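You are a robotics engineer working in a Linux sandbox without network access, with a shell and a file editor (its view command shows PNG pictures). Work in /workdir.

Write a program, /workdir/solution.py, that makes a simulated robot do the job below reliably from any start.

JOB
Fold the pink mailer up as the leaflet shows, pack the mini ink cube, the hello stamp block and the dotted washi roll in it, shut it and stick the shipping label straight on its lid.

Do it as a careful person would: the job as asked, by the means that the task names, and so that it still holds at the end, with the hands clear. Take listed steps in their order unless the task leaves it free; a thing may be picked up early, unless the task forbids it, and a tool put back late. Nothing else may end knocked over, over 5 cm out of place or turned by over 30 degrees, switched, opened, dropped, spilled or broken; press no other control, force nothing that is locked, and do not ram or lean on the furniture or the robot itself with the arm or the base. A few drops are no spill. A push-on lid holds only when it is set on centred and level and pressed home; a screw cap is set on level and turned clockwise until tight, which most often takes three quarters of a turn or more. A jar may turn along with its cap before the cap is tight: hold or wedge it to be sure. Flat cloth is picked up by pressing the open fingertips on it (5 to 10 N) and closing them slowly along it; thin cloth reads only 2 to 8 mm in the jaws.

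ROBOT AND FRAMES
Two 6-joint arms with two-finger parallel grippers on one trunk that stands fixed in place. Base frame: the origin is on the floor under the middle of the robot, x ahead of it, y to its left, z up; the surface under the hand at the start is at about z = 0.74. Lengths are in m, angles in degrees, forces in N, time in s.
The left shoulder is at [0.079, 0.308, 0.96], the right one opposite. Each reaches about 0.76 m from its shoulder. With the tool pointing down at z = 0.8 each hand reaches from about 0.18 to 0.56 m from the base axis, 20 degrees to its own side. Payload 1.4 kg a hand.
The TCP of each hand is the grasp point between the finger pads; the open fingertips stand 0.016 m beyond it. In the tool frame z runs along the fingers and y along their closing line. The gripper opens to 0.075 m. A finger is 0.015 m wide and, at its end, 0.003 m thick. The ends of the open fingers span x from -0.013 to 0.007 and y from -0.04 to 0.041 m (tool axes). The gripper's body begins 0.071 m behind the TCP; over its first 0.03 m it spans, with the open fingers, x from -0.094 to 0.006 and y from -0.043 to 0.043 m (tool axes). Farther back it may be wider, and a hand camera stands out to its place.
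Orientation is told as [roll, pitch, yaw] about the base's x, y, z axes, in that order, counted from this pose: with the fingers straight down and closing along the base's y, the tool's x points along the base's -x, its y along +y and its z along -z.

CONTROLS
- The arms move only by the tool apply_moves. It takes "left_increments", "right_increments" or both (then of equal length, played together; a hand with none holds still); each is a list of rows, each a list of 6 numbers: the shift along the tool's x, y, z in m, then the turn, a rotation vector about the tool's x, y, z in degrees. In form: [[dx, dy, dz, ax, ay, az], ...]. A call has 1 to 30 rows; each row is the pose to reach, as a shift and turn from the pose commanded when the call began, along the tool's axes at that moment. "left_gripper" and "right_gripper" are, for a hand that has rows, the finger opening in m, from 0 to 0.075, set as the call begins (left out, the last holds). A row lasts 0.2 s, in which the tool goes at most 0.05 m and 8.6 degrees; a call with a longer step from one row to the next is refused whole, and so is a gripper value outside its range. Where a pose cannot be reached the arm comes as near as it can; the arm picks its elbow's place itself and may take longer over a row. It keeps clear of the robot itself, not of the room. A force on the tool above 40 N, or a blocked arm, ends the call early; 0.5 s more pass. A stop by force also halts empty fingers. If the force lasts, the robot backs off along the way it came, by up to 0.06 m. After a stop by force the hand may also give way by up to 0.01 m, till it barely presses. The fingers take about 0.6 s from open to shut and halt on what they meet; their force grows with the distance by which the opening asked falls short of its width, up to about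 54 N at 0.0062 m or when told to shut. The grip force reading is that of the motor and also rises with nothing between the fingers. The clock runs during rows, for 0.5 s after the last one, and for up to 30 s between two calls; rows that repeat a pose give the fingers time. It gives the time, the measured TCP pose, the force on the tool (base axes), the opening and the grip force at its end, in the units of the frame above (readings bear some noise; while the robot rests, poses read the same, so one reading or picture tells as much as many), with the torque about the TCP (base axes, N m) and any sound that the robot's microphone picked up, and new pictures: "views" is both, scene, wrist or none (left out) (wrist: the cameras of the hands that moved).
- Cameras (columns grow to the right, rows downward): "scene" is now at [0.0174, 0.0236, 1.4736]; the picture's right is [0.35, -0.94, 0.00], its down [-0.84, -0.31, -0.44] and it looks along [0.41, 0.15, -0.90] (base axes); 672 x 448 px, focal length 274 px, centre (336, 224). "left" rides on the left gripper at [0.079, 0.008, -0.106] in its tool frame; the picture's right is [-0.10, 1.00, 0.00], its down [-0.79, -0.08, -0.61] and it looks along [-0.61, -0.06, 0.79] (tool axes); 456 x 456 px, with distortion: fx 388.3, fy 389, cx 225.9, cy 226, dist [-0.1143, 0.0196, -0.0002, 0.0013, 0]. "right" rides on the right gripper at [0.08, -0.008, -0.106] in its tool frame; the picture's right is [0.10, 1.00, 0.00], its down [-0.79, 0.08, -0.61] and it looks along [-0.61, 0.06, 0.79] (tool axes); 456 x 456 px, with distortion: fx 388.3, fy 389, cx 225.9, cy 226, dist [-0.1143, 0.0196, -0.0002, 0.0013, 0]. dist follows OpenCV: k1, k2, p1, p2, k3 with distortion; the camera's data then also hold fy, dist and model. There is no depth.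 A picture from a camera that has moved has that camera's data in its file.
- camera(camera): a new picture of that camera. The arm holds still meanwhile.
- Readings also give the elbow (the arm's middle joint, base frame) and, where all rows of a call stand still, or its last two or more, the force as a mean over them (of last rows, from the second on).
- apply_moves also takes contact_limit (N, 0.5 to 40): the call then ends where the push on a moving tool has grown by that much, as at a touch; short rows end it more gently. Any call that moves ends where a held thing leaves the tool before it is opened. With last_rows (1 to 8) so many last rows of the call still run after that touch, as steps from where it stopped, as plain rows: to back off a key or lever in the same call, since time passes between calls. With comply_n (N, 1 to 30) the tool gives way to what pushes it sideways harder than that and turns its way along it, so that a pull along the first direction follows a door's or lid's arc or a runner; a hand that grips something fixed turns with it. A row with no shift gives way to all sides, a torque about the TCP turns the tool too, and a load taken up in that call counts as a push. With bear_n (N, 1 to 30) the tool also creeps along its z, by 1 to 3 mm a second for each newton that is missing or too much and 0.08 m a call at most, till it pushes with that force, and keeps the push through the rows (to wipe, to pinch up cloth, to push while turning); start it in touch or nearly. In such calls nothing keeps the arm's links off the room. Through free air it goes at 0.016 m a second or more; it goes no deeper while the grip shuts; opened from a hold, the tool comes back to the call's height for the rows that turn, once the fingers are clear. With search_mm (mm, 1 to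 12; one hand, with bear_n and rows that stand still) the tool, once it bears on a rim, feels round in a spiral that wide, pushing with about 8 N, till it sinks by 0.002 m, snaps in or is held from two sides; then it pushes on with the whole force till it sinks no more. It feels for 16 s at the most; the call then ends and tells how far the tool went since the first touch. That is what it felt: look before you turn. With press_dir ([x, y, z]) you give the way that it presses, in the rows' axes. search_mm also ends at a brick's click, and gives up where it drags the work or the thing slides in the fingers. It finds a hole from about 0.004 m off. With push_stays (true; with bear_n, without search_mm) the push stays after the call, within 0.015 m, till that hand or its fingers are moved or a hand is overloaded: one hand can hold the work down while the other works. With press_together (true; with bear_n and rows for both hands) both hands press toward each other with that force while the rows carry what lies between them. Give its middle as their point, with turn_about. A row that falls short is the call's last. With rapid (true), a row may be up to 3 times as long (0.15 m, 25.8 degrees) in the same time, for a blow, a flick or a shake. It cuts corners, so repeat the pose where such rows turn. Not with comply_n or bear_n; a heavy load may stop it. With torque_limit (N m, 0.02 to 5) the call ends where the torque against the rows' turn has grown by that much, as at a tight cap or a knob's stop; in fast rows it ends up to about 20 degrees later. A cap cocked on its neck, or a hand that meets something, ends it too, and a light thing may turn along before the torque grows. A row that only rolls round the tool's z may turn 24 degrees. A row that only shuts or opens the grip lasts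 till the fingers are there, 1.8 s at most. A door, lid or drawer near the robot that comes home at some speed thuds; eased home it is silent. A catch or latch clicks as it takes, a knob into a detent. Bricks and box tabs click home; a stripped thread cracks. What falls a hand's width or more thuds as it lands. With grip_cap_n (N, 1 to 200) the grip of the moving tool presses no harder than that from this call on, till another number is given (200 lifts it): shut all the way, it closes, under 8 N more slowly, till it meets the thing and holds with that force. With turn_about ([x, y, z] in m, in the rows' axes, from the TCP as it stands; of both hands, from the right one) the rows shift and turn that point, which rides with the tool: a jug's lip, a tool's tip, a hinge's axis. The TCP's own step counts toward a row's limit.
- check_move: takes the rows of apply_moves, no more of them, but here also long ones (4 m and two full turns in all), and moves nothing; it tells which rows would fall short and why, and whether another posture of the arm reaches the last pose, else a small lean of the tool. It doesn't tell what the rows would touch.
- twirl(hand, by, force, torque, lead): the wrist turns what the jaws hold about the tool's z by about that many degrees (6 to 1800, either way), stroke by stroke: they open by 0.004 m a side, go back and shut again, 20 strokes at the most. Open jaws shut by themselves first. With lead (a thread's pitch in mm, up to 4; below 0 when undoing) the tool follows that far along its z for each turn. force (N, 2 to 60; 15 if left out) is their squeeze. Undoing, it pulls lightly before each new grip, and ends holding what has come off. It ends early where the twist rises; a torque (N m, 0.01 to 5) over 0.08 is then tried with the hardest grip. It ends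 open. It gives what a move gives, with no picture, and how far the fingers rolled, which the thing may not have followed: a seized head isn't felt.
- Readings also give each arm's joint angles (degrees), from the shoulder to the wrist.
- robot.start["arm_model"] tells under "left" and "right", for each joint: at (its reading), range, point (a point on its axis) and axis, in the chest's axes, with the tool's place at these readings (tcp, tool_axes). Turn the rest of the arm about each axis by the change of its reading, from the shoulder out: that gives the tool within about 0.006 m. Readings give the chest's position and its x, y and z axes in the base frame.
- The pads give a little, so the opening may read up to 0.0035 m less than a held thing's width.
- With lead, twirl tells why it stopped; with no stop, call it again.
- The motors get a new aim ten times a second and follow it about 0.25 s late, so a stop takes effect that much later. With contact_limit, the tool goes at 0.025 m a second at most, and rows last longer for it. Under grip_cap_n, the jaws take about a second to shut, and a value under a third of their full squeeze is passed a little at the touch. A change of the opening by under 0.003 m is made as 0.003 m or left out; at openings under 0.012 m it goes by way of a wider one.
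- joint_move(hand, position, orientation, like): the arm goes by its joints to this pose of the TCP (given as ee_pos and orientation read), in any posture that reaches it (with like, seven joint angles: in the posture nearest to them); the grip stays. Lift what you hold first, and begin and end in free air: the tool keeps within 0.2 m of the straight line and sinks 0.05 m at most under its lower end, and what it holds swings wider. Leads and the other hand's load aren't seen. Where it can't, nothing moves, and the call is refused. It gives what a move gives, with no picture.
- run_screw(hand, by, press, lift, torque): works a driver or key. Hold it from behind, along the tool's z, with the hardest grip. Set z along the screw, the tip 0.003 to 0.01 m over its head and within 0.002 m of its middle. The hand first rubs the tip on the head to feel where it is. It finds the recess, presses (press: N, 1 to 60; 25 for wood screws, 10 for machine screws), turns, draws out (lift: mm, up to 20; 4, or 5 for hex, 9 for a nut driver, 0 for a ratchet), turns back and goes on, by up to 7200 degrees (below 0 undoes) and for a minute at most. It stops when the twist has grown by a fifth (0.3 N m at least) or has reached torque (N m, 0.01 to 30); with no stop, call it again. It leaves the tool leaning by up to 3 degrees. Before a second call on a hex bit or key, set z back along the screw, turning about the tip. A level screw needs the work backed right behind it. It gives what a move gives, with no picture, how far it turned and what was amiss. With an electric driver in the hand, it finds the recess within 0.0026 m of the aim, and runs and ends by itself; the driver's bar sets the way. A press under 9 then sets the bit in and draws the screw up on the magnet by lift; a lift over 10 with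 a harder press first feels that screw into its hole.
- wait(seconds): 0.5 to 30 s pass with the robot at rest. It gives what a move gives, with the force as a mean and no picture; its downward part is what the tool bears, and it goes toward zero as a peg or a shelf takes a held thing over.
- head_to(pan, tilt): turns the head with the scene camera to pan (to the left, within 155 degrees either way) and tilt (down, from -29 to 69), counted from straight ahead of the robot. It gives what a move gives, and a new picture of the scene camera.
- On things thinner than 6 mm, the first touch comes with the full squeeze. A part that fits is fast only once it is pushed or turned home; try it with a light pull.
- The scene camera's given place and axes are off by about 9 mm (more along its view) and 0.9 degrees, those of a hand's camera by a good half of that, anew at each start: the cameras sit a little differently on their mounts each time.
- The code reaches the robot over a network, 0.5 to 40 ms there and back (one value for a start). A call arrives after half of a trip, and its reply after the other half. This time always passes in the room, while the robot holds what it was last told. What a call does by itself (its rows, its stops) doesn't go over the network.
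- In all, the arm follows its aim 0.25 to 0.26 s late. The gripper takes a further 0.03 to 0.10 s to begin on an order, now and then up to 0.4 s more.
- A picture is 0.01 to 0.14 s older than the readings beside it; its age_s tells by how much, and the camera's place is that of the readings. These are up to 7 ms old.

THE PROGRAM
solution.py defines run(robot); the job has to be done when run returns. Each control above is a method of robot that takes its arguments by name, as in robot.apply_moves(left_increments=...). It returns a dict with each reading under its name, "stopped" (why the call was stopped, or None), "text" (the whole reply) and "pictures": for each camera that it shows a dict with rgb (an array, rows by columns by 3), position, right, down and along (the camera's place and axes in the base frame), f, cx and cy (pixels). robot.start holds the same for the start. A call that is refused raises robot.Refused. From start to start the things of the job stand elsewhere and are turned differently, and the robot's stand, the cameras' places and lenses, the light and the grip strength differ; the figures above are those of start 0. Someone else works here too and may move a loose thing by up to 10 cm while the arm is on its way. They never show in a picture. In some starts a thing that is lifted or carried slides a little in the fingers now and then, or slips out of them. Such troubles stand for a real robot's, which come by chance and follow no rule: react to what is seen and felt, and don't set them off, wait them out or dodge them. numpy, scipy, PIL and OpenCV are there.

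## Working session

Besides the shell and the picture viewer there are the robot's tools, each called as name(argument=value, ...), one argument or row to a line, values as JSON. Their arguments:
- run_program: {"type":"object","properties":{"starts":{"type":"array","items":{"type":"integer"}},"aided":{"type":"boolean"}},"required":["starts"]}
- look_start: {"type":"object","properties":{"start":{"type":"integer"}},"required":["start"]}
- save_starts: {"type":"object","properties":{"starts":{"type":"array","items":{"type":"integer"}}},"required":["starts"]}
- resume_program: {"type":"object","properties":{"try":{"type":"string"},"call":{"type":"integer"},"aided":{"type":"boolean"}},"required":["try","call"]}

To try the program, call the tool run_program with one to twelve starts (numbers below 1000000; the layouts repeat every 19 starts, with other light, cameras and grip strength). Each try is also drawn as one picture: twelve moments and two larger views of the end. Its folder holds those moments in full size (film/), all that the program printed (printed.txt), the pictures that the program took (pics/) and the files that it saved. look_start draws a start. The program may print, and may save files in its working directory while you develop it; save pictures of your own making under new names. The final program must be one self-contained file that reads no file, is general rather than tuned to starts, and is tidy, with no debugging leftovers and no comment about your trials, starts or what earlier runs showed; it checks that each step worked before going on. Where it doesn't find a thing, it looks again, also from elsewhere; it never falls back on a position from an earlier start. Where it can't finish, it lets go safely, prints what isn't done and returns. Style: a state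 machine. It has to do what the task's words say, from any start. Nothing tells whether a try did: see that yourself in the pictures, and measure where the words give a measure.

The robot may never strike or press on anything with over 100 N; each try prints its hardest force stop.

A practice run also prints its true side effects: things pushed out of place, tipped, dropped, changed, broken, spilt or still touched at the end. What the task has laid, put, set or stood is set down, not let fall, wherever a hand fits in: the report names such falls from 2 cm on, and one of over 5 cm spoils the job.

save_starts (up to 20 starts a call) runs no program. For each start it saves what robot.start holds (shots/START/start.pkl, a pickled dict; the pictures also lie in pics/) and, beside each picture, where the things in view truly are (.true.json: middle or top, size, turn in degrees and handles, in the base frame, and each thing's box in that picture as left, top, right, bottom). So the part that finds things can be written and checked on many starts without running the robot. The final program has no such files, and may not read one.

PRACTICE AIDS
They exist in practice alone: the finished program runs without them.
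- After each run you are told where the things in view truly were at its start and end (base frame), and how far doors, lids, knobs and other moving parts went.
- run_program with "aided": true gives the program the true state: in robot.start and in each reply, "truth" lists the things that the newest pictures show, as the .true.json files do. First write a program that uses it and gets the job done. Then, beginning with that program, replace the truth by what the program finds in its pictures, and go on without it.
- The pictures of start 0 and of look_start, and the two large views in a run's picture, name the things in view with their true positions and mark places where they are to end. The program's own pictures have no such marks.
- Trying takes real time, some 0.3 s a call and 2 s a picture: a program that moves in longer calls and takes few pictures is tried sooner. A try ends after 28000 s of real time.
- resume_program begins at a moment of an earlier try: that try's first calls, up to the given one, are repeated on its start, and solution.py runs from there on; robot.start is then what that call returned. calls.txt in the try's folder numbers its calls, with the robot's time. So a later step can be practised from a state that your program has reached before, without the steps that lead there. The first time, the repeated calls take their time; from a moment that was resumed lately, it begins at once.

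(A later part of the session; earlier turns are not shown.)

```bash
cd /workdir/dev && pkill -f stress.py; cat > /tmp/t.py <<'E'
import sys,os; sys.path.insert(0,'/workdir/dev')
import dry as D, lib, builtins
from lib import *
os.environ['UNTIL']='square_up'
job=D.dry(16); room=job.room; tr=job.tracker
for plan in [(435,55,-115),plan_of(tr.box)]:
    tr.put_box(*plan,1,1); builtins.print(plan)
    for name in HANDS:
      for tilt, cs, slot in itertools.product((0,9,18),(180,0),(1,-1)):
        hook=functools.partial(in_slot,slot,cs,tilt)
        ps=[tr.box@hook(y,z) for y,z in ((76.7,8),(71,25),(81,25),(71,6),(81,6),(64,1),(88,1))]
        r=[room.body.joints_for(name,p) for p in ps]
        if r[0][1]>0: builtins.print(name,tilt,cs,slot,[round(x[1]) for x in r],r[0][0].round())
E
./py /tmp/t.py; grep -n "def solve_arm" -A32 ../src/10_geometry.py
```

```text
16 purple[520 283 -75 ] teal[401 323 90 ] |  2s
(435, 55, -115)
left 0 180 1 [5, 8, 2, 11, 1, 16, 0] [ 37.  76.  30.  80.  88. -78.]
left 0 180 -1 [44, 44, 44, 44, 44, 43, 44] [ 41.  39. 102.  33.  91. -74.]
left 0 0 1 [14, 13, 9, 17, 12, 20, 5] [27. 70. 42. 74. 89. 92.]
left 0 0 -1 [25, 25, 25, 25, 25, 25, 25] [ 28.  36. 107.  31.  90.  93.]
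left 9 180 1 [1, 3, 1, 3, 1, 10, 0] [ 40.  81.  21.  85.  97. -75.]
left 9 180 -1 [48, 47, 48, 48, 48, 47, 49] [ 45.  42.  98.  37. 100. -70.]
left 9 0 1 [15, 15, 11, 18, 13, 21, 7] [24. 70. 44. 73. 81. 89.]
left 9 0 -1 [29, 29, 29, 29, 29, 29, 29] [ 24.  38. 107.  30.  80.  89.]
left 18 180 1 [1, 3, 1, 1, 0, 2, 0] [ 43.  83.  21.  85. 105. -72.]
left 18 180 -1 [46, 42, 44, 45, 47, 45, 48] [ 48.  47.  93.  42. 108. -66.]
left 18 0 1 [16, 15, 11, 18, 13, 21, 7] [21. 72. 44. 72. 72. 86.]
left 18 0 -1 [33, 33, 33, 33, 33, 33, 34] [ 20.  40. 106.  30.  71.  85.]
right 9 0 1 [18, 11, 14, 16, 21, 16, 28] [ 40.  68.  44.  54.  88. -25.]
right 9 0 -1 [2, 1, 1, 3, 2, 4, 2] [ 52.  78.  24.  74.  97. -12.]
right 18 0 1 [18, 11, 14, 17, 21, 16, 29] [ 41.  68.  44.  54.  91. -24.]
right 18 0 -1 [2, 1, 1, 3, 2, 4, 2] [ 53.  78.  24.  74.  99. -10.]
[ 437.   53. -116.]
left 0 180 1 [3, 6, 1, 8, 1, 15, 0] [ 37.  78.  26.  82.  88. -79.]
left 0 180 -1 [43, 43, 43, 43, 43, 42, 43] [ 41.  39. 102.  33.  91. -75.]
left 0 0 1 [12, 12, 6, 15, 8, 19, 2] [27. 72. 39. 76. 89. 91.]
left 0 0 -1 [26, 26, 26, 26, 26, 26, 26] [ 28.  37. 106.  31.  90.  92.]
left 9 180 1 [1, 2, 1, 1, 0, 8, 0] [ 40.  82.  20.  85.  97. -76.]
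left 9 180 -1 [47, 47, 47, 47, 47, 46, 47] [ 45.  42.  98.  37. 100. -71.]
left 9 0 1 [13, 13, 7, 16, 9, 20, 3] [24. 72. 40. 74. 81. 88.]
left 9 0 -1 [30, 30, 30, 30, 30, 30, 30] [ 24.  38. 106.  30.  80.  88.]
left 18 180 1 [1, 2, 1, 1, 0, 2, 0] [ 43.  83.  20.  85. 105. -73.]
left 18 180 -1 [46, 43, 44, 46, 47, 45, 49] [ 48.  47.  93.  42. 108. -67.]
left 18 0 1 [13, 13, 7, 16, 9, 20, 2] [21. 74. 39. 75. 72. 85.]
left 18 0 -1 [34, 34, 34, 34, 34, 34, 35] [ 20.  41. 104.  31.  71.  84.]
right 9 0 1 [18, 11, 14, 16, 20, 15, 28] [ 40.  68.  44.  54.  88. -25.]
right 9 0 -1 [2, 1, 1, 3, 2, 4, 2] [ 52.  78.  25.  74.  97. -11.]
right 18 0 1 [18, 11, 14, 16, 21, 16, 28] [ 41.  68.  44.  54.  91. -24.]
right 18 0 -1 [2, 1, 1, 3, 2, 4, 2] [ 52.  78.  25.  74.  99. -10.]
195:def solve_arm(hand, pose):
196-    """Joint angles of the nominal arm for a pose, and how far they stay inside its limits."""
197-    sense = -SIDE[hand]
198-    x, z = pose[:3, 0], pose[:3, 2]
199-    wrist = pose[:3, 3] - pose[:3, :3] @ WRIST_TO_TIP - SHOULDER[hand]
200-    swing = atan2(wrist[1], wrist[0])
201-    out = vec(cos(swing), sin(swing), 0)
202-    sideways = np.degrees(np.arcsin(np.clip(z[1] * out[0] - z[0] * out[1], -1, 1)))
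203-    pitch = atan2(z @ out, z[2]) % 360
204-    reach, rise = wrist @ out - LINKS[0] - LINKS[3] * sin(pitch), wrist[2] - LINKS[3] * cos(pitch)
205-    upper, fore, span = LINKS[1], LINKS[2], np.hypot(reach, rise)
206-    bend = np.degrees(np.arccos(np.clip((span ** 2 - upper ** 2 - fore ** 2) / (2 * upper * fore), -1, 1)))
207-    lift = atan2(reach, rise) - atan2(fore * sin(bend), upper + fore * cos(bend))
208-    unrolled = out * cos(pitch) - EZ * sin(pitch)
209-    roll = atan2(cross(unrolled, x) @ z, unrolled @ x)
210-    elbow = bend + FOREARM_BEND
211-    q = vec(sense * swing, lift, elbow, pitch - lift - elbow, 90 - sense * sideways, sense * roll)
212-    return q, min((q - JOINT_RANGE[:, 0]).min(), (JOINT_RANGE[:, 1] - q).min(), upper + fore - span)
213-
214-
215-def read_pose(reply, hand):
216-    rotation = Rotation.from_euler("xyz", reply[hand + "_orientation"], degrees=True).as_matrix() @ DOWN
217-    return frame(to_world(reply[hand + "_ee_pos"]) + TIP_BEYOND_TCP * rotation[:, 2], rotation)
218-
219-
220-def read_joints(reply, hand):
221-    """Joint angles, refined by the position reading, which has finer steps than they have."""
222-    q = (np.delete(reply[hand + "_joint angles"], 2) * 3 + solve_arm(hand, read_pose(reply, hand))[0]) / 4
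223-    chain = Chain(hand, q)
224-    tcp = place(chain.pose, -TIP_BEYOND_TCP * EZ)
225-    levers = np.radians(chain.levers(tcp))
226-    miss = to_world(reply[hand + "_ee_pos"]) - tcp
227-    return q + levers @ np.linalg.solve(levers.T @ levers + np.eye(3), miss)
```

```bash
cd /workdir && dev/py - <<'E'
import sys; sys.path.insert(0,'dev'); from ed import *
sub("""            pose = in_slot(slot, camera_side, tilt, z=8)
            count = len(list(itertools.takewhile(lambda stop: room.allows(name, [stop @ pose], 60, points, 8), path)))
            if count > reached:
                reached, hand, hook = count, name, functools.partial(in_slot, slot, camera_side, tilt)
""","""            hooked = functools.partial(in_slot, slot, camera_side, tilt)
            if min(body.joints_for(name, tracker.box @ hooked(y, z))[1] for y in (70, 82) for z in (1, 25)) > 4:
                clear = (room.allows(name, [stop @ hooked(z=8)], 60, points, 8) for stop in path)
                count = len(list(itertools.takewhile(bool, clear)))
                if count > reached:
                    reached, hand, hook = count, name, hooked
""")
E
dev/py dev/build.py lib; cd dev; cat > full.py <<'E'
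"""full.py SEED0 N: whole job on perturbed layouts, ideal arms"""
import sys,os,io,contextlib,copy,time,builtins
import dry as D, lib, numpy as np
from lib import *
seed0,n=int(sys.argv[1]),int(sys.argv[2])
lays=[int(x) for x in os.environ.get('LAYS',','.join(map(str,range(19)))).split(',')]
for s in range(seed0,seed0+n):
    rng=np.random.default_rng(s); lay=lays[s%len(lays)]; L=copy.deepcopy(D.LAY[lay])
    off=rng.normal(0,1,3)*(4,4,0)
    for k in L: L[k]=tuple(np.array(L[k])+off+rng.normal(0,1,3)*(2,2,0.8))
    D.LAY[100]=L; buf=io.StringIO(); dp=rng.normal(0,1,3)*(6,6,2)
    with contextlib.redirect_stdout(buf): job=D.dry(100,dp)
    o=buf.getvalue().strip()
    builtins.print(s,lay,'ok' if job.state=='finish' else 'BAD '+o.split('!!')[-1].split('|')[0],plan_of(job.tracker.box).round(),o.split('|')[-1],flush=True)
E
nohup ./py full.py 0 38 > ../tmp/s1.txt 2>&1 &
nohup ./py full.py 38 38 > ../tmp/s2.txt 2>&1 &
sleep 570; cat ../tmp/s1.txt ../tmp/s2.txt | cut -c1-260
```

```text
0 0 ok [362. 112.   1.]  side_wall/click_side_wall r-CMDhh -9, pack/park> l-room 3, pack/park> r-room 3 31s
1 1 ok [349.  14.   3.]  raise_lid/pry_lid l-CMDhh 3, side_wall/click_side_wall r-hh 3 29s
2 2 ok [351.  79.   2.]  make_room/put_aside l-plate 10, side_wall/curl_side_flap r-feeder 5, side_wall/click_side_wall r-CMDhh -4, pack/park> r-room 3 32s
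3 3 ok [367.  63.  -1.]  stand_back/bend_back_wall_over l-leaf 5, first_back_ear/tuck_back_ear l-leaf -0, side_wall/click_side_wall r-CMDhh -5 33s
4 4 ok [354.  98.  -0.]  side_wall/click_side_wall r-hh 5, side_wall/click_side_wall r-CMDhh -9, pack/park> l-room 3, pack/park> r-room 3 31s
5 5 ok [354. -27.  -2.]  raise_lid/pry_lid l-CMDhh 3, side_wall/click_side_wall r-hh 4 36s
6 6 ok [340.  30.   1.]  raise_lid/pry_lid l-CMDhh 4, side_wall/click_side_wall l-hh 1, side_wall/click_side_wall r-CMDhh 3, pack/carry l-plate 10 31s
7 7 ok [347.  20.  -4.]  raise_lid/pry_lid l-CMDhh 4, side_wall/click_side_wall r-CMDhh -6 45s
8 8 ok [353. -14.   1.]  side_wall/click_side_wall r-hh 3 31s
9 9 ok [357.  10.   2.]  raise_lid/pry_lid l-CMDhh 3 29s
10 10 ok [383. -93.   1.]  raise_lid/swing_lid> r-leaf -4, raise_lid/swing_lid r-leaf 0, stand_back/bend_back_wall_over r-leaf -2, first_back_ear/tuck_back_ear> r-leaf -0, first_back_ear/tuck_back_ear r-leaf -3, side_wall/click_side_wall l-CMDhh 2, pack/park> 
11 11 ok [349.  28.  -2.]  raise_lid/pry_lid l-CMDhh 4, side_wall/click_side_wall l-hh 4, side_wall/click_side_wall r-CMDhh -5, pack/pick l-plate 11, pack/carry l-plate 11 32s
12 12 ok [358. 124.   1.]  side_wall/click_side_wall r-hh 4, side_wall/click_side_wall r-CMDhh -10, pack/park> l-room 3, pack/park> r-room 3 30s
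13 13 ok [361.  20.   3.]  raise_lid/pry_lid l-CMDhh 3 32s
14 14 ok [359.   7.   1.]  raise_lid/pry_lid l-CMDhh 3 29s
15 15 ok [349. -55.   1.]  raise_lid/pry_lid l-CMDhh 3, side_wall/click_side_wall l-CMDhh -1 32s
16 16 ok [359.  47.  -0.]  raise_lid/pry_lid l-CMDhh 4, side_wall/click_side_wall r-CMDhh -4 30s
38 0 ok [358. 103.  -1.]  other_ears/tuck_back_ear r-feeder 0, other_ears/tuck_front_ear> r-feeder 5, side_wall/curl_side_flap r-feeder 4, side_wall/raise_side_wall r-feeder 5, side_wall/click_side_wall r-hh 3, side_wall/click_side_wall r-CMDhh -10, pack/park>
39 1 ok [348.   0.   2.]  side_wall/click_side_wall r-hh 4 29s
40 2 ok [361.  84.   3.]  make_room/put_aside l-plate 11, side_wall/click_side_wall r-CMDhh -4 34s
41 3 ok [355.  66.   1.]  square_up/drag> l-plate 10, square_up/drag l-plate 3, stand_back/hold_side_flap> r-feeder 4, stand_back/bend_back_wall_over l-leaf 2, first_back_ear/tuck_back_ear l-leaf 1, other_ears/tuck_front_ear r-feeder 2, side_wall/click_side_wa
42 4 ok [354. 103.  -0.]  side_wall/click_side_wall r-hh 3, side_wall/click_side_wall r-CMDhh -9, pack/park> l-room 3, pack/park> r-room 3 34s
43 5 ok [356. -22.   3.]  side_wall/click_side_wall l-CMDhh 2 36s
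44 6 ok [340.  37.  -1.]  side_wall/click_side_wall l-hh 5, side_wall/click_side_wall r-CMDhh -1, pack/carry l-plate 11, leave_label/move r-plate 4, press_label/approach> r-plate 12 31s
45 7 ok [357.  32.  -1.]  square_up/drag> l-plate 9, square_up/drag l-plate 3, raise_lid/pry_lid l-CMDhh 3, side_wall/click_side_wall l-hh 3, side_wall/click_side_wall r-CMDhh -3 44s
46 8 ok [357.   5.   0.]  raise_lid/pry_lid l-CMDhh 3 31s
47 9 ok [359.  20.  -1.]  raise_lid/pry_lid l-CMDhh 2, side_wall/click_side_wall l-hh 4, side_wall/click_side_wall r-CMDhh -1 29s
48 10 ok [397. -61.   2.]  raise_lid/swing_lid> r-leaf -2, raise_lid/swing_lid r-leaf 0, stand_back/bend_back_wall_over r-leaf 4, first_back_ear/tuck_back_ear r-leaf 4, take_label/travel> r-room 3 38s
49 11 ok [347.  25.   2.]  side_wall/click_side_wall l-hh 5, side_wall/click_side_wall r-CMDhh 3, pack/carry l-plate 10 33s
50 12 ok [357. 105.  -1.]  other_ears/tuck_back_ear r-feeder 2, side_wall/curl_side_flap r-feeder 5, side_wall/click_side_wall r-hh 3, side_wall/click_side_wall r-CMDhh -11, pack/park> r-room 3 30s
51 13 ok [367.   7.  -1.]  raise_lid/pry_lid l-CMDhh 4, stand_back/bend_back_wall_over> l-leaf 1, stand_back/bend_back_wall_over l-leaf -1, side_wall/click_side_wall l-hh 5, other_ears/tuck_front_ear r-feeder -3, side_wall/click_side_wall r-CMDhh 2 32s
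52 14 ok [349.   6.   1.]  raise_lid/pry_lid l-CMDhh 3, side_wall/click_side_wall r-CMDhh 4 31s
53 15 ok [362. -57.   2.]  side_wall/click_side_wall l-CMDhh -1 33s
54 16 ok [351.  51.   0.]  raise_lid/pry_lid l-CMDhh 3, side_wall/click_side_wall l-hh 4, side_wall/click_side_wall r-CMDhh -4 31s
```

```bash
cd /workdir && dev/py dev/build.py final && cp solution.py old/final_130.py && rm -rf old/src_130 && cp -r src old/src_130 && awk 'length>120{print FILENAME": "FNR}' solution.py; dev/py -m pyflakes solution.py 2>&1 | head; grep -n "truth\|open(\|pickle" solution.py; wc -l solution.py
```

```text
python3.13: No module named pyflakes
2733 solution.py
```

run_program(
  starts=[265,263,276,275,277,262,264,273,269,268,260,266],
)

```text
start 265: the program ran to its end; ended at 1172 s after 800 calls; force stops 0; side effects: none; picture: runs/130_start265/film.png
truly, at the start (base frame, m): pink mailer middle [0.47, 0.014, 0.75], turned -100.0 degrees; mini ink cube middle [0.478, 0.261, 0.758], turned -173.0 degrees; pink mailer inside top [0.474, 0.013, 0.752], turned -100.0 degrees; hello stamp block middle [0.599, 0.241, 0.758], turned -39.0 degrees; dotted washi roll middle [0.341, 0.332, 0.757], turned 127.0 degrees; shipping label middle [0.537, -0.295, 0.824], turned -90.0 degrees; pink mailer left front ear middle [0.413, 0.128, 0.75], turned to -0.0 degrees (shut 90.0, open 0.0); pink mailer right front ear middle [0.376, -0.073, 0.75], turned to -0.0 degrees (shut 90.0, open 0.0); pink mailer left wall top middle [0.495, 0.151, 0.75], turned to -0.0 degrees (shut 90.0, open 0.0); pink mailer front wall middle [0.394, 0.028, 0.75], turned to 0.0 degrees (shut 90.0, open 0.0); pink mailer left outer wall middle [0.49, 0.122, 0.75], turned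 to 0.0 degrees (shut 90.0, open 0.0); pink mailer left inner wall middle [0.501, 0.18, 0.75], turned to -0.0 degrees (shut 90.0, open 0.0); pink mailer right outer wall middle [0.45, -0.094, 0.75], turned to 0.0 degrees (shut 90.0, open 0.0); pink mailer right wall top middle [0.445, -0.124, 0.75], turned to -0.0 degrees (shut 90.0, open 0.0); pink mailer right inner wall middle [0.439, -0.152, 0.75], turned to -0.0 degrees (shut 90.0, open 0.0); pink mailer left back ear middle [0.564, 0.1, 0.75], turned to 0.0 degrees (shut 90.0, open 0.0)
truly, at the end (base frame, m): shipping label middle [0.393, 0.003, 0.803], turned -87.0 degrees; label feeder middle [0.582, -0.295, 0.786], turned -90.0 degrees; pink mailer left wall top middle [0.391, 0.105, 0.804], turned to 90.3 degrees (shut 90.0, open 0.0); pink mailer right wall top middle [0.397, -0.055, 0.804], turned to 85.7 degrees (shut 90.0, open 0.0); pink mailer left inner wall middle [0.391, 0.101, 0.778], turned to 88.9 degrees (shut 90.0, open 0.0); pink mailer right outer wall middle [0.398, -0.059, 0.777], turned to 89.5 degrees (shut 90.0, open 0.0); pink mailer right inner wall middle [0.397, -0.051, 0.778], turned to 93.5 degrees (shut 90.0, open 0.0)
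truly, parts that move: pink mailer left front ear turns from 90 (shut) to 0 (open) degrees: -0 at the start, -0 to 150.3 on the way, 89.4 at the end; pink mailer right front ear turns from 90 (shut) to 0 (open) degrees: -0 at the start, -0 to 155.3 on the way, 89.4 at the end; pink mailer left wall top turns from 90 (shut) to 0 (open) degrees: -0 at the start, -0 to 98.7 on the way, 90.3 at the end; pink mailer front wall turns from 90 (shut) to 0 (open) degrees: 0 at the start, 0 to 91.2 on the way, 89.3 at the end; pink mailer left outer wall turns from 90 (shut) to 0 (open) degrees: 0 at the start, 0 to 90.5 on the way, 89.5 at the end; pink mailer left inner wall turns from 90 (shut) to 0 (open) degrees: -0 at the start, -0 to 110.4 on the way, 88.9 at the end; pink mailer right outer wall turns from 90 (shut) to 0 (open) degrees: 0 at the start, 0 to 90.5 on the way, 89.5 at the end; pink mailer right wall top turns from 90 (shut) to 0 (open) degrees: -0 at the start, -0.2 to 99.1 on the way, 85.7 at the end
square_up: the right hand cannot reach [400.  47.   9.]
square_up: the right hand cannot reach [379.  61.   9.]
The mailer is folded, packed, shut and labelled.

start 263: the program ran to its end; ended at 1067 s after 747 calls; force stops 1, the hardest at 40 N; side effects: none; picture: runs/130_start263/film.png
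truly, at the start (base frame, m): pink mailer middle [0.437, 0.053, 0.75], turned 154.0 degrees; mini ink cube middle [0.251, 0.228, 0.758], turned 41.0 degrees; pink mailer inside top [0.435, 0.05, 0.752], turned 154.0 degrees; hello stamp block middle [0.445, 0.405, 0.758], turned 101.0 degrees; dotted washi roll middle [0.523, 0.264, 0.757], turned -74.0 degrees; shipping label middle [0.428, -0.281, 0.824], turned -92.0 degrees; pink mailer right lid wing middle [0.287, -0.046, 0.75], turned to 0.0 degrees (shut 90.0, open 0.0); pink mailer right front ear middle [0.378, 0.167, 0.75], turned to -0.0 degrees (shut 90.0, open 0.0); pink mailer right inner wall middle [0.285, 0.127, 0.75], turned to -0.0 degrees (shut 90.0, open 0.0); pink mailer right wall top middle [0.311, 0.114, 0.75], turned to -0.0 degrees (shut 90.0, open 0.0); pink mailer lid middle [0.369, -0.086, 0.75], turned to -0.0 degrees (shut 90.0, open 0.0); pink mailer tuck flap middle [0.337, -0.151, 0.75], turned to -0.0 degrees (shut 90.0, open 0.0); pink mailer right back ear middle [0.311, 0.029, 0.75], turned to 0.0 degrees (shut 90.0, open 0.0); pink mailer right outer wall middle [0.338, 0.101, 0.75], turned to 0.0 degrees (shut 90.0, open 0.0); pink mailer back wall middle [0.402, -0.017, 0.75], turned to -0.0 degrees (shut 90.0, open 0.0); pink mailer left lid wing middle [0.45, -0.126, 0.75], turned to 0.0 degrees (shut 90.0, open 0.0)
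truly, at the end (base frame, m): shipping label middle [0.364, 0.021, 0.803], turned -90.0 degrees; label feeder middle [0.473, -0.282, 0.786], turned -92.0 degrees; pink mailer left wall top middle [0.365, 0.121, 0.803], turned to 91.8 degrees (shut 90.0, open 0.0); pink mailer left outer wall middle [0.365, 0.124, 0.777], turned to 89.5 degrees (shut 90.0, open 0.0); pink mailer left inner wall middle [0.365, 0.117, 0.778], turned to 87.4 degrees (shut 90.0, open 0.0); pink mailer right wall top middle [0.363, -0.04, 0.804], turned to 85.3 degrees (shut 90.0, open 0.0); pink mailer right outer wall middle [0.362, -0.043, 0.777], turned to 89.5 degrees (shut 90.0, open 0.0); pink mailer right inner wall middle [0.363, -0.036, 0.778], turned to 93.9 degrees (shut 90.0, open 0.0)
truly, parts that move: pink mailer right lid wing turns from 90 (shut) to 0 (open) degrees: 0 at the start, 0 to 158.5 on the way, 94.1 at the end; pink mailer right front ear turns from 90 (shut) to 0 (open) degrees: -0 at the start, -0 to 154.6 on the way, 89.4 at the end; pink mailer right inner wall turns from 90 (shut) to 0 (open) degrees: -0 at the start, -0 to 110.1 on the way, 93.9 at the end; pink mailer right wall top turns from 90 (shut) to 0 (open) degrees: -0 at the start, -0.2 to 98.9 on the way, 85.3 at the end; pink mailer lid turns from 90 (shut) to 0 (open) degrees: -0 at the start, -9.2 to 91.5 on the way, 91.4 at the end; pink mailer tuck flap turns from 90 (shut) to 0 (open) degrees: -0 at the start, -0.3 to 118.1 on the way, 88.1 at the end; pink mailer right back ear turns from 90 (shut) to 0 (open) degrees: 0 at the start, -9 to 155.9 on the way, 89.5 at the end; pink mailer right outer wall turns from 90 (shut) to 0 (open) degrees: 0 at the start, 0 to 90.5 on the way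, 89.5 at the end
The mailer is folded, packed, shut and labelled.

start 276: the program ran to its end; ended at 1250 s after 836 calls; force stops 0; side effects: none; picture: runs/130_start276/film.png
truly, at the start (base frame, m): pink mailer middle [0.254, -0.219, 0.75], turned -132.0 degrees; mini ink cube middle [0.367, 0.056, 0.758], turned -145.0 degrees; pink mailer inside top [0.257, -0.221, 0.752], turned -132.0 degrees; hello stamp block middle [0.507, -0.019, 0.758], turned 69.0 degrees; dotted washi roll middle [0.536, -0.205, 0.757], turned -79.0 degrees; shipping label middle [0.038, -0.501, 0.824], turned -135.0 degrees; pink mailer left front ear middle [0.265, -0.091, 0.75], turned to -0.0 degrees (shut 90.0, open 0.0); pink mailer left inner wall middle [0.366, -0.093, 0.75], turned to -0.0 degrees (shut 90.0, open 0.0); pink mailer left wall top middle [0.347, -0.114, 0.75], turned to -0.0 degrees (shut 90.0, open 0.0); pink mailer left outer wall middle [0.327, -0.136, 0.75], turned to 0.0 degrees (shut 90.0, open 0.0); pink mailer front wall middle [0.196, -0.167, 0.75], turned to 0.0 degrees (shut 90.0, open 0.0); pink mailer right back ear middle [0.243, -0.346, 0.75], turned to 0.0 degrees (shut 90.0, open 0.0); pink mailer back wall middle [0.313, -0.271, 0.75], turned to -0.0 degrees (shut 90.0, open 0.0); pink mailer right lid wing middle [0.309, -0.39, 0.75], turned to 0.0 degrees (shut 90.0, open 0.0); pink mailer lid middle [0.37, -0.321, 0.75], turned to -0.0 degrees (shut 90.0, open 0.0); green project mat middle [0.251, -0.269, 0.744], turned -135.0 degrees
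truly, at the end (base frame, m): shipping label middle [0.38, -0.106, 0.803], turned -91.0 degrees; mailer leaflet middle [0.482, -0.502, 0.873], turned -135.0 degrees; label feeder middle [0.07, -0.534, 0.786], turned -135.0 degrees; green project mat middle [0.251, -0.269, 0.744], turned -135.0 degrees; pink mailer left wall top middle [0.384, -0.004, 0.803], turned to 92.8 degrees (shut 90.0, open 0.0); pink mailer left outer wall middle [0.385, -0.001, 0.777], turned to 89.5 degrees (shut 90.0, open 0.0); pink mailer right wall top middle [0.383, -0.165, 0.804], turned to 86.0 degrees (shut 90.0, open 0.0); pink mailer right outer wall middle [0.383, -0.168, 0.777], turned to 89.5 degrees (shut 90.0, open 0.0); pink mailer right inner wall middle [0.383, -0.161, 0.778], turned to 93.2 degrees (shut 90.0, open 0.0); pink mailer front wall middle [0.332, -0.084, 0.777], turned to 89.3 degrees (shut 90.0, open 0.0); pink mailer lid middle [0.384, -0.085, 0.801], turned to 91.4 degrees (shut 90.0, open 0.0); pink mailer tuck flap middle [0.335, -0.084, 0.776], turned to 88.1 degrees (shut 90.0, open 0.0); pink mailer back wall middle [0.434, -0.085, 0.777], turned to 91.2 degrees (shut 90.0, open 0.0); wrapped notelet pack middle [0.191, -0.842, 0.755], turned -142.0 degrees
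truly, parts that move: pink mailer left front ear turns from 90 (shut) to 0 (open) degrees: -0 at the start, -0 to 155.8 on the way, 89.5 at the end; pink mailer left inner wall turns from 90 (shut) to 0 (open) degrees: -0 at the start, -0 to 110.2 on the way, 86.4 at the end; pink mailer left wall top turns from 90 (shut) to 0 (open) degrees: -0 at the start, -0.2 to 99.2 on the way, 92.8 at the end; pink mailer left outer wall turns from 90 (shut) to 0 (open) degrees: 0 at the start, 0 to 90.5 on the way, 89.5 at the end; pink mailer front wall turns from 90 (shut) to 0 (open) degrees: 0 at the start, 0 to 91.4 on the way, 89.3 at the end; pink mailer right back ear turns from 90 (shut) to 0 (open) degrees: 0 at the start, -16.4 to 152.8 on the way, 89.4 at the end; pink mailer back wall turns from 90 (shut) to 0 (open) degrees: -0 at the start, -0 to 143.6 on the way, 91.2 at the end; pink mailer right lid wing turns from 90 (shut) to 0 (open) degrees: 0 at the start, 0 to 159.4 on the way, 94.7 at the end
pack: a move was cut short (right hand out of reach: row 1 (row 1: the arm would meet the robot's body; short by 0.007 m and 1.0 degrees))
The mailer is folded, packed, shut and labelled.

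start 275: the program ran to its end; ended at 1121 s after 780 calls; force stops 0; side effects: none; picture: runs/130_start275/film.png
truly, at the start (base frame, m): pink mailer middle [0.394, 0.002, 0.75], turned -89.0 degrees; mini ink cube middle [0.301, 0.192, 0.758], turned -7.0 degrees; pink mailer inside top [0.398, 0.002, 0.752], turned -89.0 degrees; hello stamp block middle [0.609, 0.216, 0.758], turned 114.0 degrees; dotted washi roll middle [0.438, 0.296, 0.757], turned -146.0 degrees; shipping label middle [0.489, -0.312, 0.824], turned -89.0 degrees; pink mailer right front ear middle [0.319, -0.101, 0.75], turned to -0.0 degrees (shut 90.0, open 0.0); pink mailer left inner wall middle [0.392, 0.171, 0.75], turned to -0.0 degrees (shut 90.0, open 0.0); pink mailer right wall top middle [0.396, -0.138, 0.75], turned to -0.0 degrees (shut 90.0, open 0.0); pink mailer right outer wall middle [0.396, -0.108, 0.75], turned to 0.0 degrees (shut 90.0, open 0.0); pink mailer left wall top middle [0.392, 0.142, 0.75], turned to -0.0 degrees (shut 90.0, open 0.0); pink mailer right inner wall middle [0.397, -0.167, 0.75], turned to -0.0 degrees (shut 90.0, open 0.0); pink mailer left front ear middle [0.316, 0.103, 0.75], turned to -0.0 degrees (shut 90.0, open 0.0); pink mailer left outer wall middle [0.393, 0.112, 0.75], turned to 0.0 degrees (shut 90.0, open 0.0); pink mailer front wall middle [0.317, 0.001, 0.75], turned to 0.0 degrees (shut 90.0, open 0.0); pink mailer right back ear middle [0.472, -0.099, 0.75], turned to 0.0 degrees (shut 90.0, open 0.0)
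truly, at the end (base frame, m): shipping label middle [0.348, -0.009, 0.803], turned -90.0 degrees; label feeder middle [0.535, -0.311, 0.786], turned -89.0 degrees; pink mailer left wall top middle [0.353, 0.094, 0.804], turned to 88.2 degrees (shut 90.0, open 0.0); pink mailer left outer wall middle [0.353, 0.097, 0.777], turned to 89.5 degrees (shut 90.0, open 0.0); pink mailer left inner wall middle [0.353, 0.09, 0.778], turned to 91.0 degrees (shut 90.0, open 0.0); pink mailer right wall top middle [0.353, -0.067, 0.803], turned to 90.5 degrees (shut 90.0, open 0.0); pink mailer right outer wall middle [0.353, -0.07, 0.777], turned to 89.5 degrees (shut 90.0, open 0.0); pink mailer right inner wall middle [0.353, -0.063, 0.778], turned to 88.7 degrees (shut 90.0, open 0.0)
truly, parts that move: pink mailer right front ear turns from 90 (shut) to 0 (open) degrees: -0 at the start, -0 to 154.8 on the way, 89.4 at the end; pink mailer left inner wall turns from 90 (shut) to 0 (open) degrees: -0 at the start, -0 to 110.1 on the way, 91 at the end; pink mailer right wall top turns from 90 (shut) to 0 (open) degrees: -0 at the start, -0.3 to 99.3 on the way, 90.5 at the end; pink mailer right outer wall turns from 90 (shut) to 0 (open) degrees: 0 at the start, 0 to 90.5 on the way, 89.5 at the end; pink mailer left wall top turns from 90 (shut) to 0 (open) degrees: -0 at the start, -0 to 99.1 on the way, 88.2 at the end; pink mailer right inner wall turns from 90 (shut) to 0 (open) degrees: -0 at the start, -0 to 109.8 on the way, 88.7 at the end; pink mailer left front ear turns from 90 (shut) to 0 (open) degrees: -0 at the start, -0 to 151.2 on the way, 89.4 at the end; pink mailer left outer wall turns from 90 (shut) to 0 (open) degrees: 0 at the start, 0 to 90.5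 on the way, 89.5 at the end
raise_lid: the mailer does not look as expected
pack: the stamp block is not in the fingers
The mailer is folded, packed, shut and labelled.

start 277: the program ran to its end; ended at 1120 s after 756 calls; force stops 0; side effects: none; picture: runs/130_start277/film.png
truly, at the start (base frame, m): pink mailer middle [0.319, -0.08, 0.75], turned -97.0 degrees; mini ink cube middle [0.203, 0.204, 0.758], turned -34.0 degrees; pink mailer inside top [0.323, -0.081, 0.752], turned -97.0 degrees; hello stamp block middle [0.421, 0.188, 0.758], turned 83.0 degrees; dotted washi roll middle [0.3, 0.301, 0.757], turned 8.0 degrees; shipping label middle [0.381, -0.309, 0.824], turned -91.0 degrees; pink mailer left inner wall middle [0.34, 0.087, 0.75], turned to -0.0 degrees (shut 90.0, open 0.0); pink mailer back wall middle [0.397, -0.09, 0.75], turned to -0.0 degrees (shut 90.0, open 0.0); pink mailer left wall top middle [0.336, 0.058, 0.75], turned to -0.0 degrees (shut 90.0, open 0.0); pink mailer right outer wall middle [0.306, -0.19, 0.75], turned to 0.0 degrees (shut 90.0, open 0.0); pink mailer front wall middle [0.242, -0.071, 0.75], turned to 0.0 degrees (shut 90.0, open 0.0); pink mailer right back ear middle [0.383, -0.191, 0.75], turned to 0.0 degrees (shut 90.0, open 0.0); pink mailer left outer wall middle [0.333, 0.029, 0.75], turned to 0.0 degrees (shut 90.0, open 0.0); pink mailer right front ear middle [0.231, -0.173, 0.75], turned to -0.0 degrees (shut 90.0, open 0.0); pink mailer right wall top middle [0.302, -0.219, 0.75], turned to -0.0 degrees (shut 90.0, open 0.0); pink mailer left front ear middle [0.256, 0.03, 0.75], turned to -0.0 degrees (shut 90.0, open 0.0)
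truly, at the end (base frame, m): shipping label middle [0.368, -0.004, 0.803], turned -91.0 degrees; label feeder middle [0.426, -0.31, 0.786], turned -92.0 degrees; pink mailer left wall top middle [0.37, 0.098, 0.803], turned to 94.1 degrees (shut 90.0, open 0.0); pink mailer left inner wall middle [0.37, 0.094, 0.777], turned to 85.1 degrees (shut 90.0, open 0.0); pink mailer right wall top middle [0.365, -0.062, 0.804], turned to 86.6 degrees (shut 90.0, open 0.0); pink mailer right outer wall middle [0.365, -0.066, 0.777], turned to 89.5 degrees (shut 90.0, open 0.0); pink mailer right inner wall middle [0.366, -0.058, 0.778], turned to 92.6 degrees (shut 90.0, open 0.0)
truly, parts that move: pink mailer left inner wall turns from 90 (shut) to 0 (open) degrees: -0 at the start, -0 to 110.3 on the way, 85.1 at the end; pink mailer back wall turns from 90 (shut) to 0 (open) degrees: -0 at the start, -0 to 146 on the way, 91.2 at the end; pink mailer left wall top turns from 90 (shut) to 0 (open) degrees: -0 at the start, -0 to 98.9 on the way, 94.1 at the end; pink mailer right outer wall turns from 90 (shut) to 0 (open) degrees: 0 at the start, -0.2 to 90.5 on the way, 89.5 at the end; pink mailer front wall turns from 90 (shut) to 0 (open) degrees: 0 at the start, 0 to 91.3 on the way, 89.2 at the end; pink mailer right back ear turns from 90 (shut) to 0 (open) degrees: 0 at the start, -8.2 to 158.4 on the way, 90 at the end; pink mailer left outer wall turns from 90 (shut) to 0 (open) degrees: 0 at the start, 0 to 90.5 on the way, 89.5 at the end; pink mailer right front ear turns from 90 (shut) to 0 (open) degrees: -0 at the start, -0 to 154.3 on the way, 89.4 at the end
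The mailer is folded, packed, shut and labelled.

start 262: the program ran to its end; ended at 1204 s after 816 calls; force stops 0; side effects: none; picture: runs/130_start262/film.png
truly, at the start (base frame, m): pink mailer middle [0.424, -0.052, 0.75], turned 121.0 degrees; mini ink cube middle [0.198, 0.212, 0.758], turned 45.0 degrees; pink mailer inside top [0.42, -0.055, 0.752], turned 121.0 degrees; hello stamp block middle [0.294, 0.18, 0.758], turned -162.0 degrees; dotted washi roll middle [0.42, 0.172, 0.757], turned -10.0 degrees; shipping label middle [0.383, -0.375, 0.824], turned -91.0 degrees; pink mailer left lid wing middle [0.338, -0.211, 0.75], turned to 0.0 degrees (shut 90.0, open 0.0); pink mailer left back ear middle [0.411, -0.18, 0.75], turned to 0.0 degrees (shut 90.0, open 0.0); pink mailer lid middle [0.291, -0.132, 0.75], turned to -0.0 degrees (shut 90.0, open 0.0); pink mailer back wall middle [0.357, -0.093, 0.75], turned to -0.0 degrees (shut 90.0, open 0.0); pink mailer right inner wall middle [0.336, 0.092, 0.75], turned to -0.0 degrees (shut 90.0, open 0.0); pink mailer tuck flap middle [0.229, -0.17, 0.75], turned to -0.0 degrees (shut 90.0, open 0.0); pink mailer right wall top middle [0.351, 0.067, 0.75], turned to -0.0 degrees (shut 90.0, open 0.0); pink mailer left outer wall middle [0.48, -0.147, 0.75], turned to 0.0 degrees (shut 90.0, open 0.0); green project mat middle [0.374, -0.06, 0.744], turned -91.0 degrees; pink mailer left wall top middle [0.496, -0.172, 0.75], turned to -0.0 degrees (shut 90.0, open 0.0)
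truly, at the end (base frame, m): shipping label middle [0.369, -0.078, 0.803], turned -91.0 degrees; label feeder middle [0.428, -0.376, 0.786], turned -91.0 degrees; pink mailer right wall top middle [0.369, -0.138, 0.804], turned to 85.3 degrees (shut 90.0, open 0.0); pink mailer right outer wall middle [0.369, -0.141, 0.777], turned to 89.5 degrees (shut 90.0, open 0.0); pink mailer right inner wall middle [0.369, -0.134, 0.778], turned to 93.9 degrees (shut 90.0, open 0.0); pink mailer left wall top middle [0.371, 0.023, 0.804], turned to 87.1 degrees (shut 90.0, open 0.0); pink mailer left inner wall middle [0.371, 0.019, 0.778], turned to 92.1 degrees (shut 90.0, open 0.0); pink mailer lid middle [0.37, -0.058, 0.801], turned to 91.4 degrees (shut 90.0, open 0.0); pink mailer front wall middle [0.318, -0.057, 0.777], turned to 89.2 degrees (shut 90.0, open 0.0); pink mailer tuck flap middle [0.321, -0.057, 0.776], turned to 88.1 degrees (shut 90.0, open 0.0)
truly, parts that move: pink mailer left lid wing turns from 90 (shut) to 0 (open) degrees: 0 at the start, 0 to 159.5 on the way, 94.7 at the end; pink mailer left back ear turns from 90 (shut) to 0 (open) degrees: 0 at the start, -19.8 to 153.1 on the way, 89.4 at the end; pink mailer lid turns from 90 (shut) to 0 (open) degrees: -0 at the start, -10.2 to 91.5 on the way, 91.4 at the end; pink mailer back wall turns from 90 (shut) to 0 (open) degrees: -0 at the start, -0 to 145.1 on the way, 91.3 at the end; pink mailer right inner wall turns from 90 (shut) to 0 (open) degrees: -0 at the start, -0 to 110.1 on the way, 93.9 at the end; pink mailer tuck flap turns from 90 (shut) to 0 (open) degrees: -0 at the start, -0 to 114.4 on the way, 88.1 at the end; pink mailer right wall top turns from 90 (shut) to 0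 (open) degrees: -0 at the start, -0.2 to 98.7 on the way, 85.3 at the end; pink mailer left outer wall turns from 90 (shut) to 0 (open) degrees: 0 at the start, 0 to 90.5 on the way, 89.5 at the end
pack: the ink cube is not where it was
The mailer is folded, packed, shut and labelled.

start 264: the program ran to its end; ended at 1108 s after 756 calls; force stops 0; side effects: none; picture: runs/130_start264/film.png
truly, at the start (base frame, m): pink mailer middle [0.356, 0.047, 0.75], turned -38.0 degrees; mini ink cube middle [0.216, 0.363, 0.758], turned 49.0 degrees; pink mailer inside top [0.359, 0.05, 0.752], turned -38.0 degrees; hello stamp block middle [0.359, 0.422, 0.758], turned 49.0 degrees; dotted washi roll middle [0.475, 0.342, 0.757], turned 177.0 degrees; shipping label middle [0.385, -0.231, 0.824], turned -90.0 degrees; pink mailer front wall middle [0.308, -0.014, 0.75], turned to 0.0 degrees (shut 90.0, open 0.0); pink mailer left front ear middle [0.229, 0.05, 0.75], turned to -0.0 degrees (shut 90.0, open 0.0); pink mailer right front ear middle [0.39, -0.076, 0.75], turned to -0.0 degrees (shut 90.0, open 0.0); pink mailer left outer wall middle [0.27, 0.115, 0.75], turned to 0.0 degrees (shut 90.0, open 0.0); green project mat middle [0.367, 0.084, 0.744], turned -90.0 degrees; pink mailer left wall top middle [0.246, 0.133, 0.75], turned to -0.0 degrees (shut 90.0, open 0.0); pink mailer right outer wall middle [0.443, -0.02, 0.75], turned to 0.0 degrees (shut 90.0, open 0.0); pink mailer left lid wing middle [0.38, 0.226, 0.75], turned to 0.0 degrees (shut 90.0, open 0.0); pink mailer left inner wall middle [0.223, 0.151, 0.75], turned to -0.0 degrees (shut 90.0, open 0.0); pink mailer back wall middle [0.404, 0.109, 0.75],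 turned to -0.0 degrees (shut 90.0, open 0.0)
truly, at the end (base frame, m): shipping label middle [0.366, 0.062, 0.803], turned -88.0 degrees; label feeder middle [0.43, -0.231, 0.786], turned -90.0 degrees; pink mailer left wall top middle [0.365, 0.162, 0.804], turned to 87.1 degrees (shut 90.0, open 0.0); pink mailer left inner wall middle [0.365, 0.159, 0.778], turned to 92.1 degrees (shut 90.0, open 0.0); pink mailer lid middle [0.367, 0.082, 0.801], turned to 91.4 degrees (shut 90.0, open 0.0); pink mailer front wall middle [0.314, 0.081, 0.777], turned to 89.2 degrees (shut 90.0, open 0.0); pink mailer tuck flap middle [0.317, 0.082, 0.776], turned to 88.1 degrees (shut 90.0, open 0.0); pink mailer right wall top middle [0.367, 0.002, 0.804], turned to 87.0 degrees (shut 90.0, open 0.0); pink mailer right outer wall middle [0.367, -0.001, 0.777], turned to 89.5 degrees (shut 90.0, open 0.0); pink mailer right inner wall middle [0.367, 0.006, 0.778], turned to 92.2 degrees (shut 90.0, open 0.0); pink mailer back wall middle [0.417, 0.083, 0.777], turned to 91.2 degrees (shut 90.0, open 0.0); green project mat middle [0.367, 0.084, 0.744], turned -90.0 degrees
truly, parts that move: pink mailer front wall turns from 90 (shut) to 0 (open) degrees: 0 at the start, 0 to 91.3 on the way, 89.2 at the end; pink mailer left front ear turns from 90 (shut) to 0 (open) degrees: -0 at the start, -0 to 150 on the way, 89.4 at the end; pink mailer right front ear turns from 90 (shut) to 0 (open) degrees: -0 at the start, -0 to 155.3 on the way, 89.4 at the end; pink mailer left outer wall turns from 90 (shut) to 0 (open) degrees: 0 at the start, 0 to 90.5 on the way, 89.5 at the end; pink mailer left wall top turns from 90 (shut) to 0 (open) degrees: -0 at the start, -0 to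 98.6 on the way, 87.1 at the end; pink mailer right outer wall turns from 90 (shut) to 0 (open) degrees: 0 at the start, 0 to 90.5 on the way, 89.5 at the end; pink mailer left lid wing turns from 90 (shut) to 0 (open) degrees: 0 at the start, 0 to 158.3 on the way, 93.9 at the end; pink mailer left inner wall turns from 90 (shut) to 0 (open) degrees: -0 at the start, -0 to 110.8 on the way, 92.1 at the end
The mailer is folded, packed, shut and labelled.

start 273: the program ran to its end; ended at 1215 s after 837 calls; force stops 0; side effects: none; picture: runs/130_start273/film.png
truly, at the start (base frame, m): pink mailer middle [0.256, 0.02, 0.75], turned -91.0 degrees; mini ink cube middle [0.497, 0.242, 0.758], turned 91.0 degrees; pink mailer inside top [0.26, 0.02, 0.752], turned -91.0 degrees; hello stamp block middle [0.347, 0.23, 0.758], turned -2.0 degrees; dotted washi roll middle [0.482, 0.12, 0.757], turned -74.0 degrees; shipping label middle [0.343, -0.296, 0.824], turned -91.0 degrees; pink mailer right outer wall middle [0.255, -0.09, 0.75], turned to 0.0 degrees (shut 90.0, open 0.0); pink mailer right back ear middle [0.331, -0.083, 0.75], turned to 0.0 degrees (shut 90.0, open 0.0); pink mailer right wall top middle [0.255, -0.12, 0.75], turned to -0.0 degrees (shut 90.0, open 0.0); pink mailer back wall middle [0.334, 0.019, 0.75], turned to -0.0 degrees (shut 90.0, open 0.0); pink mailer right front ear middle [0.178, -0.082, 0.75], turned to -0.0 degrees (shut 90.0, open 0.0); pink mailer right inner wall middle [0.254, -0.149, 0.75], turned to -0.0 degrees (shut 90.0, open 0.0); green project mat middle [0.331, 0.019, 0.744], turned -91.0 degrees; pink mailer front wall middle [0.178, 0.021, 0.75], turned to 0.0 degrees (shut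 90.0, open 0.0); pink mailer right lid wing middle [0.41, -0.073, 0.75], turned to 0.0 degrees (shut 90.0, open 0.0); pink mailer left inner wall middle [0.257, 0.189, 0.75], turned to -0.0 degrees (shut 90.0, open 0.0)
truly, at the end (base frame, m): shipping label middle [0.364, 0.004, 0.803], turned -92.0 degrees; label feeder middle [0.389, -0.296, 0.786], turned -91.0 degrees; pink mailer left wall top middle [0.369, 0.106, 0.804], turned to 85.9 degrees (shut 90.0, open 0.0); pink mailer left outer wall middle [0.369, 0.109, 0.777], turned to 89.5 degrees (shut 90.0, open 0.0); pink mailer left inner wall middle [0.369, 0.102, 0.778], turned to 93.3 degrees (shut 90.0, open 0.0); pink mailer right wall top middle [0.363, -0.054, 0.803], turned to 94.0 degrees (shut 90.0, open 0.0); pink mailer right outer wall middle [0.363, -0.058, 0.777], turned to 89.5 degrees (shut 90.0, open 0.0); pink mailer right inner wall middle [0.363, -0.051, 0.777], turned to 85.2 degrees (shut 90.0, open 0.0)
truly, parts that move: pink mailer right outer wall turns from 90 (shut) to 0 (open) degrees: 0 at the start, 0 to 90.5 on the way, 89.5 at the end; pink mailer right back ear turns from 90 (shut) to 0 (open) degrees: 0 at the start, -1.3 to 155.7 on the way, 90 at the end; pink mailer right wall top turns from 90 (shut) to 0 (open) degrees: -0 at the start, -0.3 to 98.7 on the way, 94 at the end; pink mailer back wall turns from 90 (shut) to 0 (open) degrees: -0 at the start, -0 to 143.2 on the way, 91.2 at the end; pink mailer right front ear turns from 90 (shut) to 0 (open) degrees: -0 at the start, -0 to 156.1 on the way, 89.4 at the end; pink mailer right inner wall turns from 90 (shut) to 0 (open) degrees: -0 at the start, -0 to 109.8 on the way, 85.2 at the end; pink mailer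 front wall turns from 90 (shut) to 0 (open) degrees: 0 at the start, 0 to 91.3 on the way, 89.3 at the end; pink mailer right lid wing turns from 90 (shut) to 0 (open) degrees: 0 at the start, 0 to 158.7 on the way, 94.3 at the end
The mailer is folded, packed, shut and labelled.

start 269: the program ran to its end; ended at 1117 s after 768 calls; force stops 0; side effects: none; picture: runs/130_start269/film.png
truly, at the start (base frame, m): pink mailer middle [0.244, 0.058, 0.75], turned -89.0 degrees; mini ink cube middle [0.448, 0.404, 0.758], turned -136.0 degrees; pink mailer inside top [0.248, 0.058, 0.752], turned -89.0 degrees; hello stamp block middle [0.343, 0.413, 0.758], turned -12.0 degrees; dotted washi roll middle [0.476, 0.325, 0.757], turned -48.0 degrees; shipping label middle [0.339, -0.256, 0.824], turned -89.0 degrees; pink mailer back wall middle [0.322, 0.059, 0.75], turned to -0.0 degrees (shut 90.0, open 0.0); pink mailer right outer wall middle [0.246, -0.052, 0.75], turned to 0.0 degrees (shut 90.0, open 0.0); pink mailer right back ear middle [0.322, -0.044, 0.75], turned to 0.0 degrees (shut 90.0, open 0.0); green project mat middle [0.319, 0.059, 0.744], turned -89.0 degrees; pink mailer right wall top middle [0.246, -0.082, 0.75], turned to -0.0 degrees (shut 90.0, open 0.0); pink mailer front wall middle [0.167, 0.057, 0.75], turned to 0.0 degrees (shut 90.0, open 0.0); pink mailer right inner wall middle [0.247, -0.111, 0.75], turned to -0.0 degrees (shut 90.0, open 0.0); pink mailer lid middle [0.399, 0.06, 0.75], turned to -0.0 degrees (shut 90.0, open 0.0); pink mailer right lid wing middle [0.401, -0.031, 0.75], turned to 0.0 degrees (shut 90.0, open 0.0); pink mailer left back ear middle [0.319, 0.161, 0.75], turned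 to 0.0 degrees (shut 90.0, open 0.0)
truly, at the end (base frame, m): shipping label middle [0.352, 0.049, 0.803], turned -89.0 degrees; label feeder middle [0.385, -0.255, 0.786], turned -89.0 degrees; pink mailer left wall top middle [0.354, 0.149, 0.804], turned to 85.7 degrees (shut 90.0, open 0.0); pink mailer left inner wall middle [0.354, 0.145, 0.778], turned to 93.5 degrees (shut 90.0, open 0.0); pink mailer right wall top middle [0.353, -0.011, 0.804], turned to 86.4 degrees (shut 90.0, open 0.0); pink mailer lid middle [0.354, 0.069, 0.801], turned to 91.4 degrees (shut 90.0, open 0.0); pink mailer front wall middle [0.302, 0.069, 0.777], turned to 89.2 degrees (shut 90.0, open 0.0); pink mailer tuck flap middle [0.305, 0.069, 0.776], turned to 88.2 degrees (shut 90.0, open 0.0); pink mailer right outer wall middle [0.353, -0.015, 0.777], turned to 89.5 degrees (shut 90.0, open 0.0); pink mailer right inner wall middle [0.353, -0.008, 0.778], turned to 92.8 degrees (shut 90.0, open 0.0); pink mailer back wall middle [0.404, 0.068, 0.777], turned to 91.3 degrees (shut 90.0, open 0.0)
truly, parts that move: pink mailer back wall turns from 90 (shut) to 0 (open) degrees: -0 at the start, -0 to 143.4 on the way, 91.3 at the end; pink mailer right outer wall turns from 90 (shut) to 0 (open) degrees: 0 at the start, -0.1 to 90.5 on the way, 89.5 at the end; pink mailer right back ear turns from 90 (shut) to 0 (open) degrees: 0 at the start, -6.3 to 156.7 on the way, 90.1 at the end; pink mailer right wall top turns from 90 (shut) to 0 (open) degrees: -0 at the start, -0.2 to 98.7 on the way, 86.4 at the end; pink mailer front wall turns from 90 (shut) to 0 (open) degrees: 0 at the start, 0 to 91.2 on the way, 89.2 at the end; pink mailer right inner wall turns from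 90 (shut) to 0 (open) degrees: -0 at the start, -0 to 110 on the way, 92.8 at the end; pink mailer lid turns from 90 (shut) to 0 (open) degrees: -0 at the start, -9.4 to 91.5 on the way, 91.4 at the end; pink mailer right lid wing turns from 90 (shut) to 0 (open) degrees: 0 at the start, 0 to 157.7 on the way, 93.7 at the end
The mailer is folded, packed, shut and labelled.

start 268: the program ran to its end; ended at 1104 s after 760 calls; force stops 0; side effects: none; picture: runs/130_start268/film.png
truly, at the start (base frame, m): pink mailer middle [0.341, 0.043, 0.75], turned -93.0 degrees; mini ink cube middle [0.498, 0.384, 0.758], turned -16.0 degrees; pink mailer inside top [0.345, 0.043, 0.752], turned -93.0 degrees; hello stamp block middle [0.541, 0.199, 0.758], turned -128.0 degrees; dotted washi roll middle [0.28, 0.331, 0.757], turned 128.0 degrees; shipping label middle [0.396, -0.226, 0.824], turned -89.0 degrees; pink mailer right front ear middle [0.26, -0.055, 0.75], turned to -0.0 degrees (shut 90.0, open 0.0); pink mailer right outer wall middle [0.336, -0.067, 0.75], turned to 0.0 degrees (shut 90.0, open 0.0); pink mailer right wall top middle [0.335, -0.096, 0.75], turned to -0.0 degrees (shut 90.0, open 0.0); pink mailer left inner wall middle [0.349, 0.212, 0.75], turned to -0.0 degrees (shut 90.0, open 0.0); pink mailer right inner wall middle [0.333, -0.125, 0.75], turned to -0.0 degrees (shut 90.0, open 0.0); pink mailer front wall middle [0.263, 0.047, 0.75], turned to 0.0 degrees (shut 90.0, open 0.0); pink mailer left wall top middle [0.348, 0.183, 0.75], turned to -0.0 degrees (shut 90.0, open 0.0); pink mailer left front ear middle [0.269, 0.149, 0.75], turned to -0.0 degrees (shut 90.0, open 0.0); pink mailer left outer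 wall middle [0.346, 0.153, 0.75], turned to 0.0 degrees (shut 90.0, open 0.0); pink mailer right back ear middle [0.413, -0.062, 0.75], turned to 0.0 degrees (shut 90.0, open 0.0)
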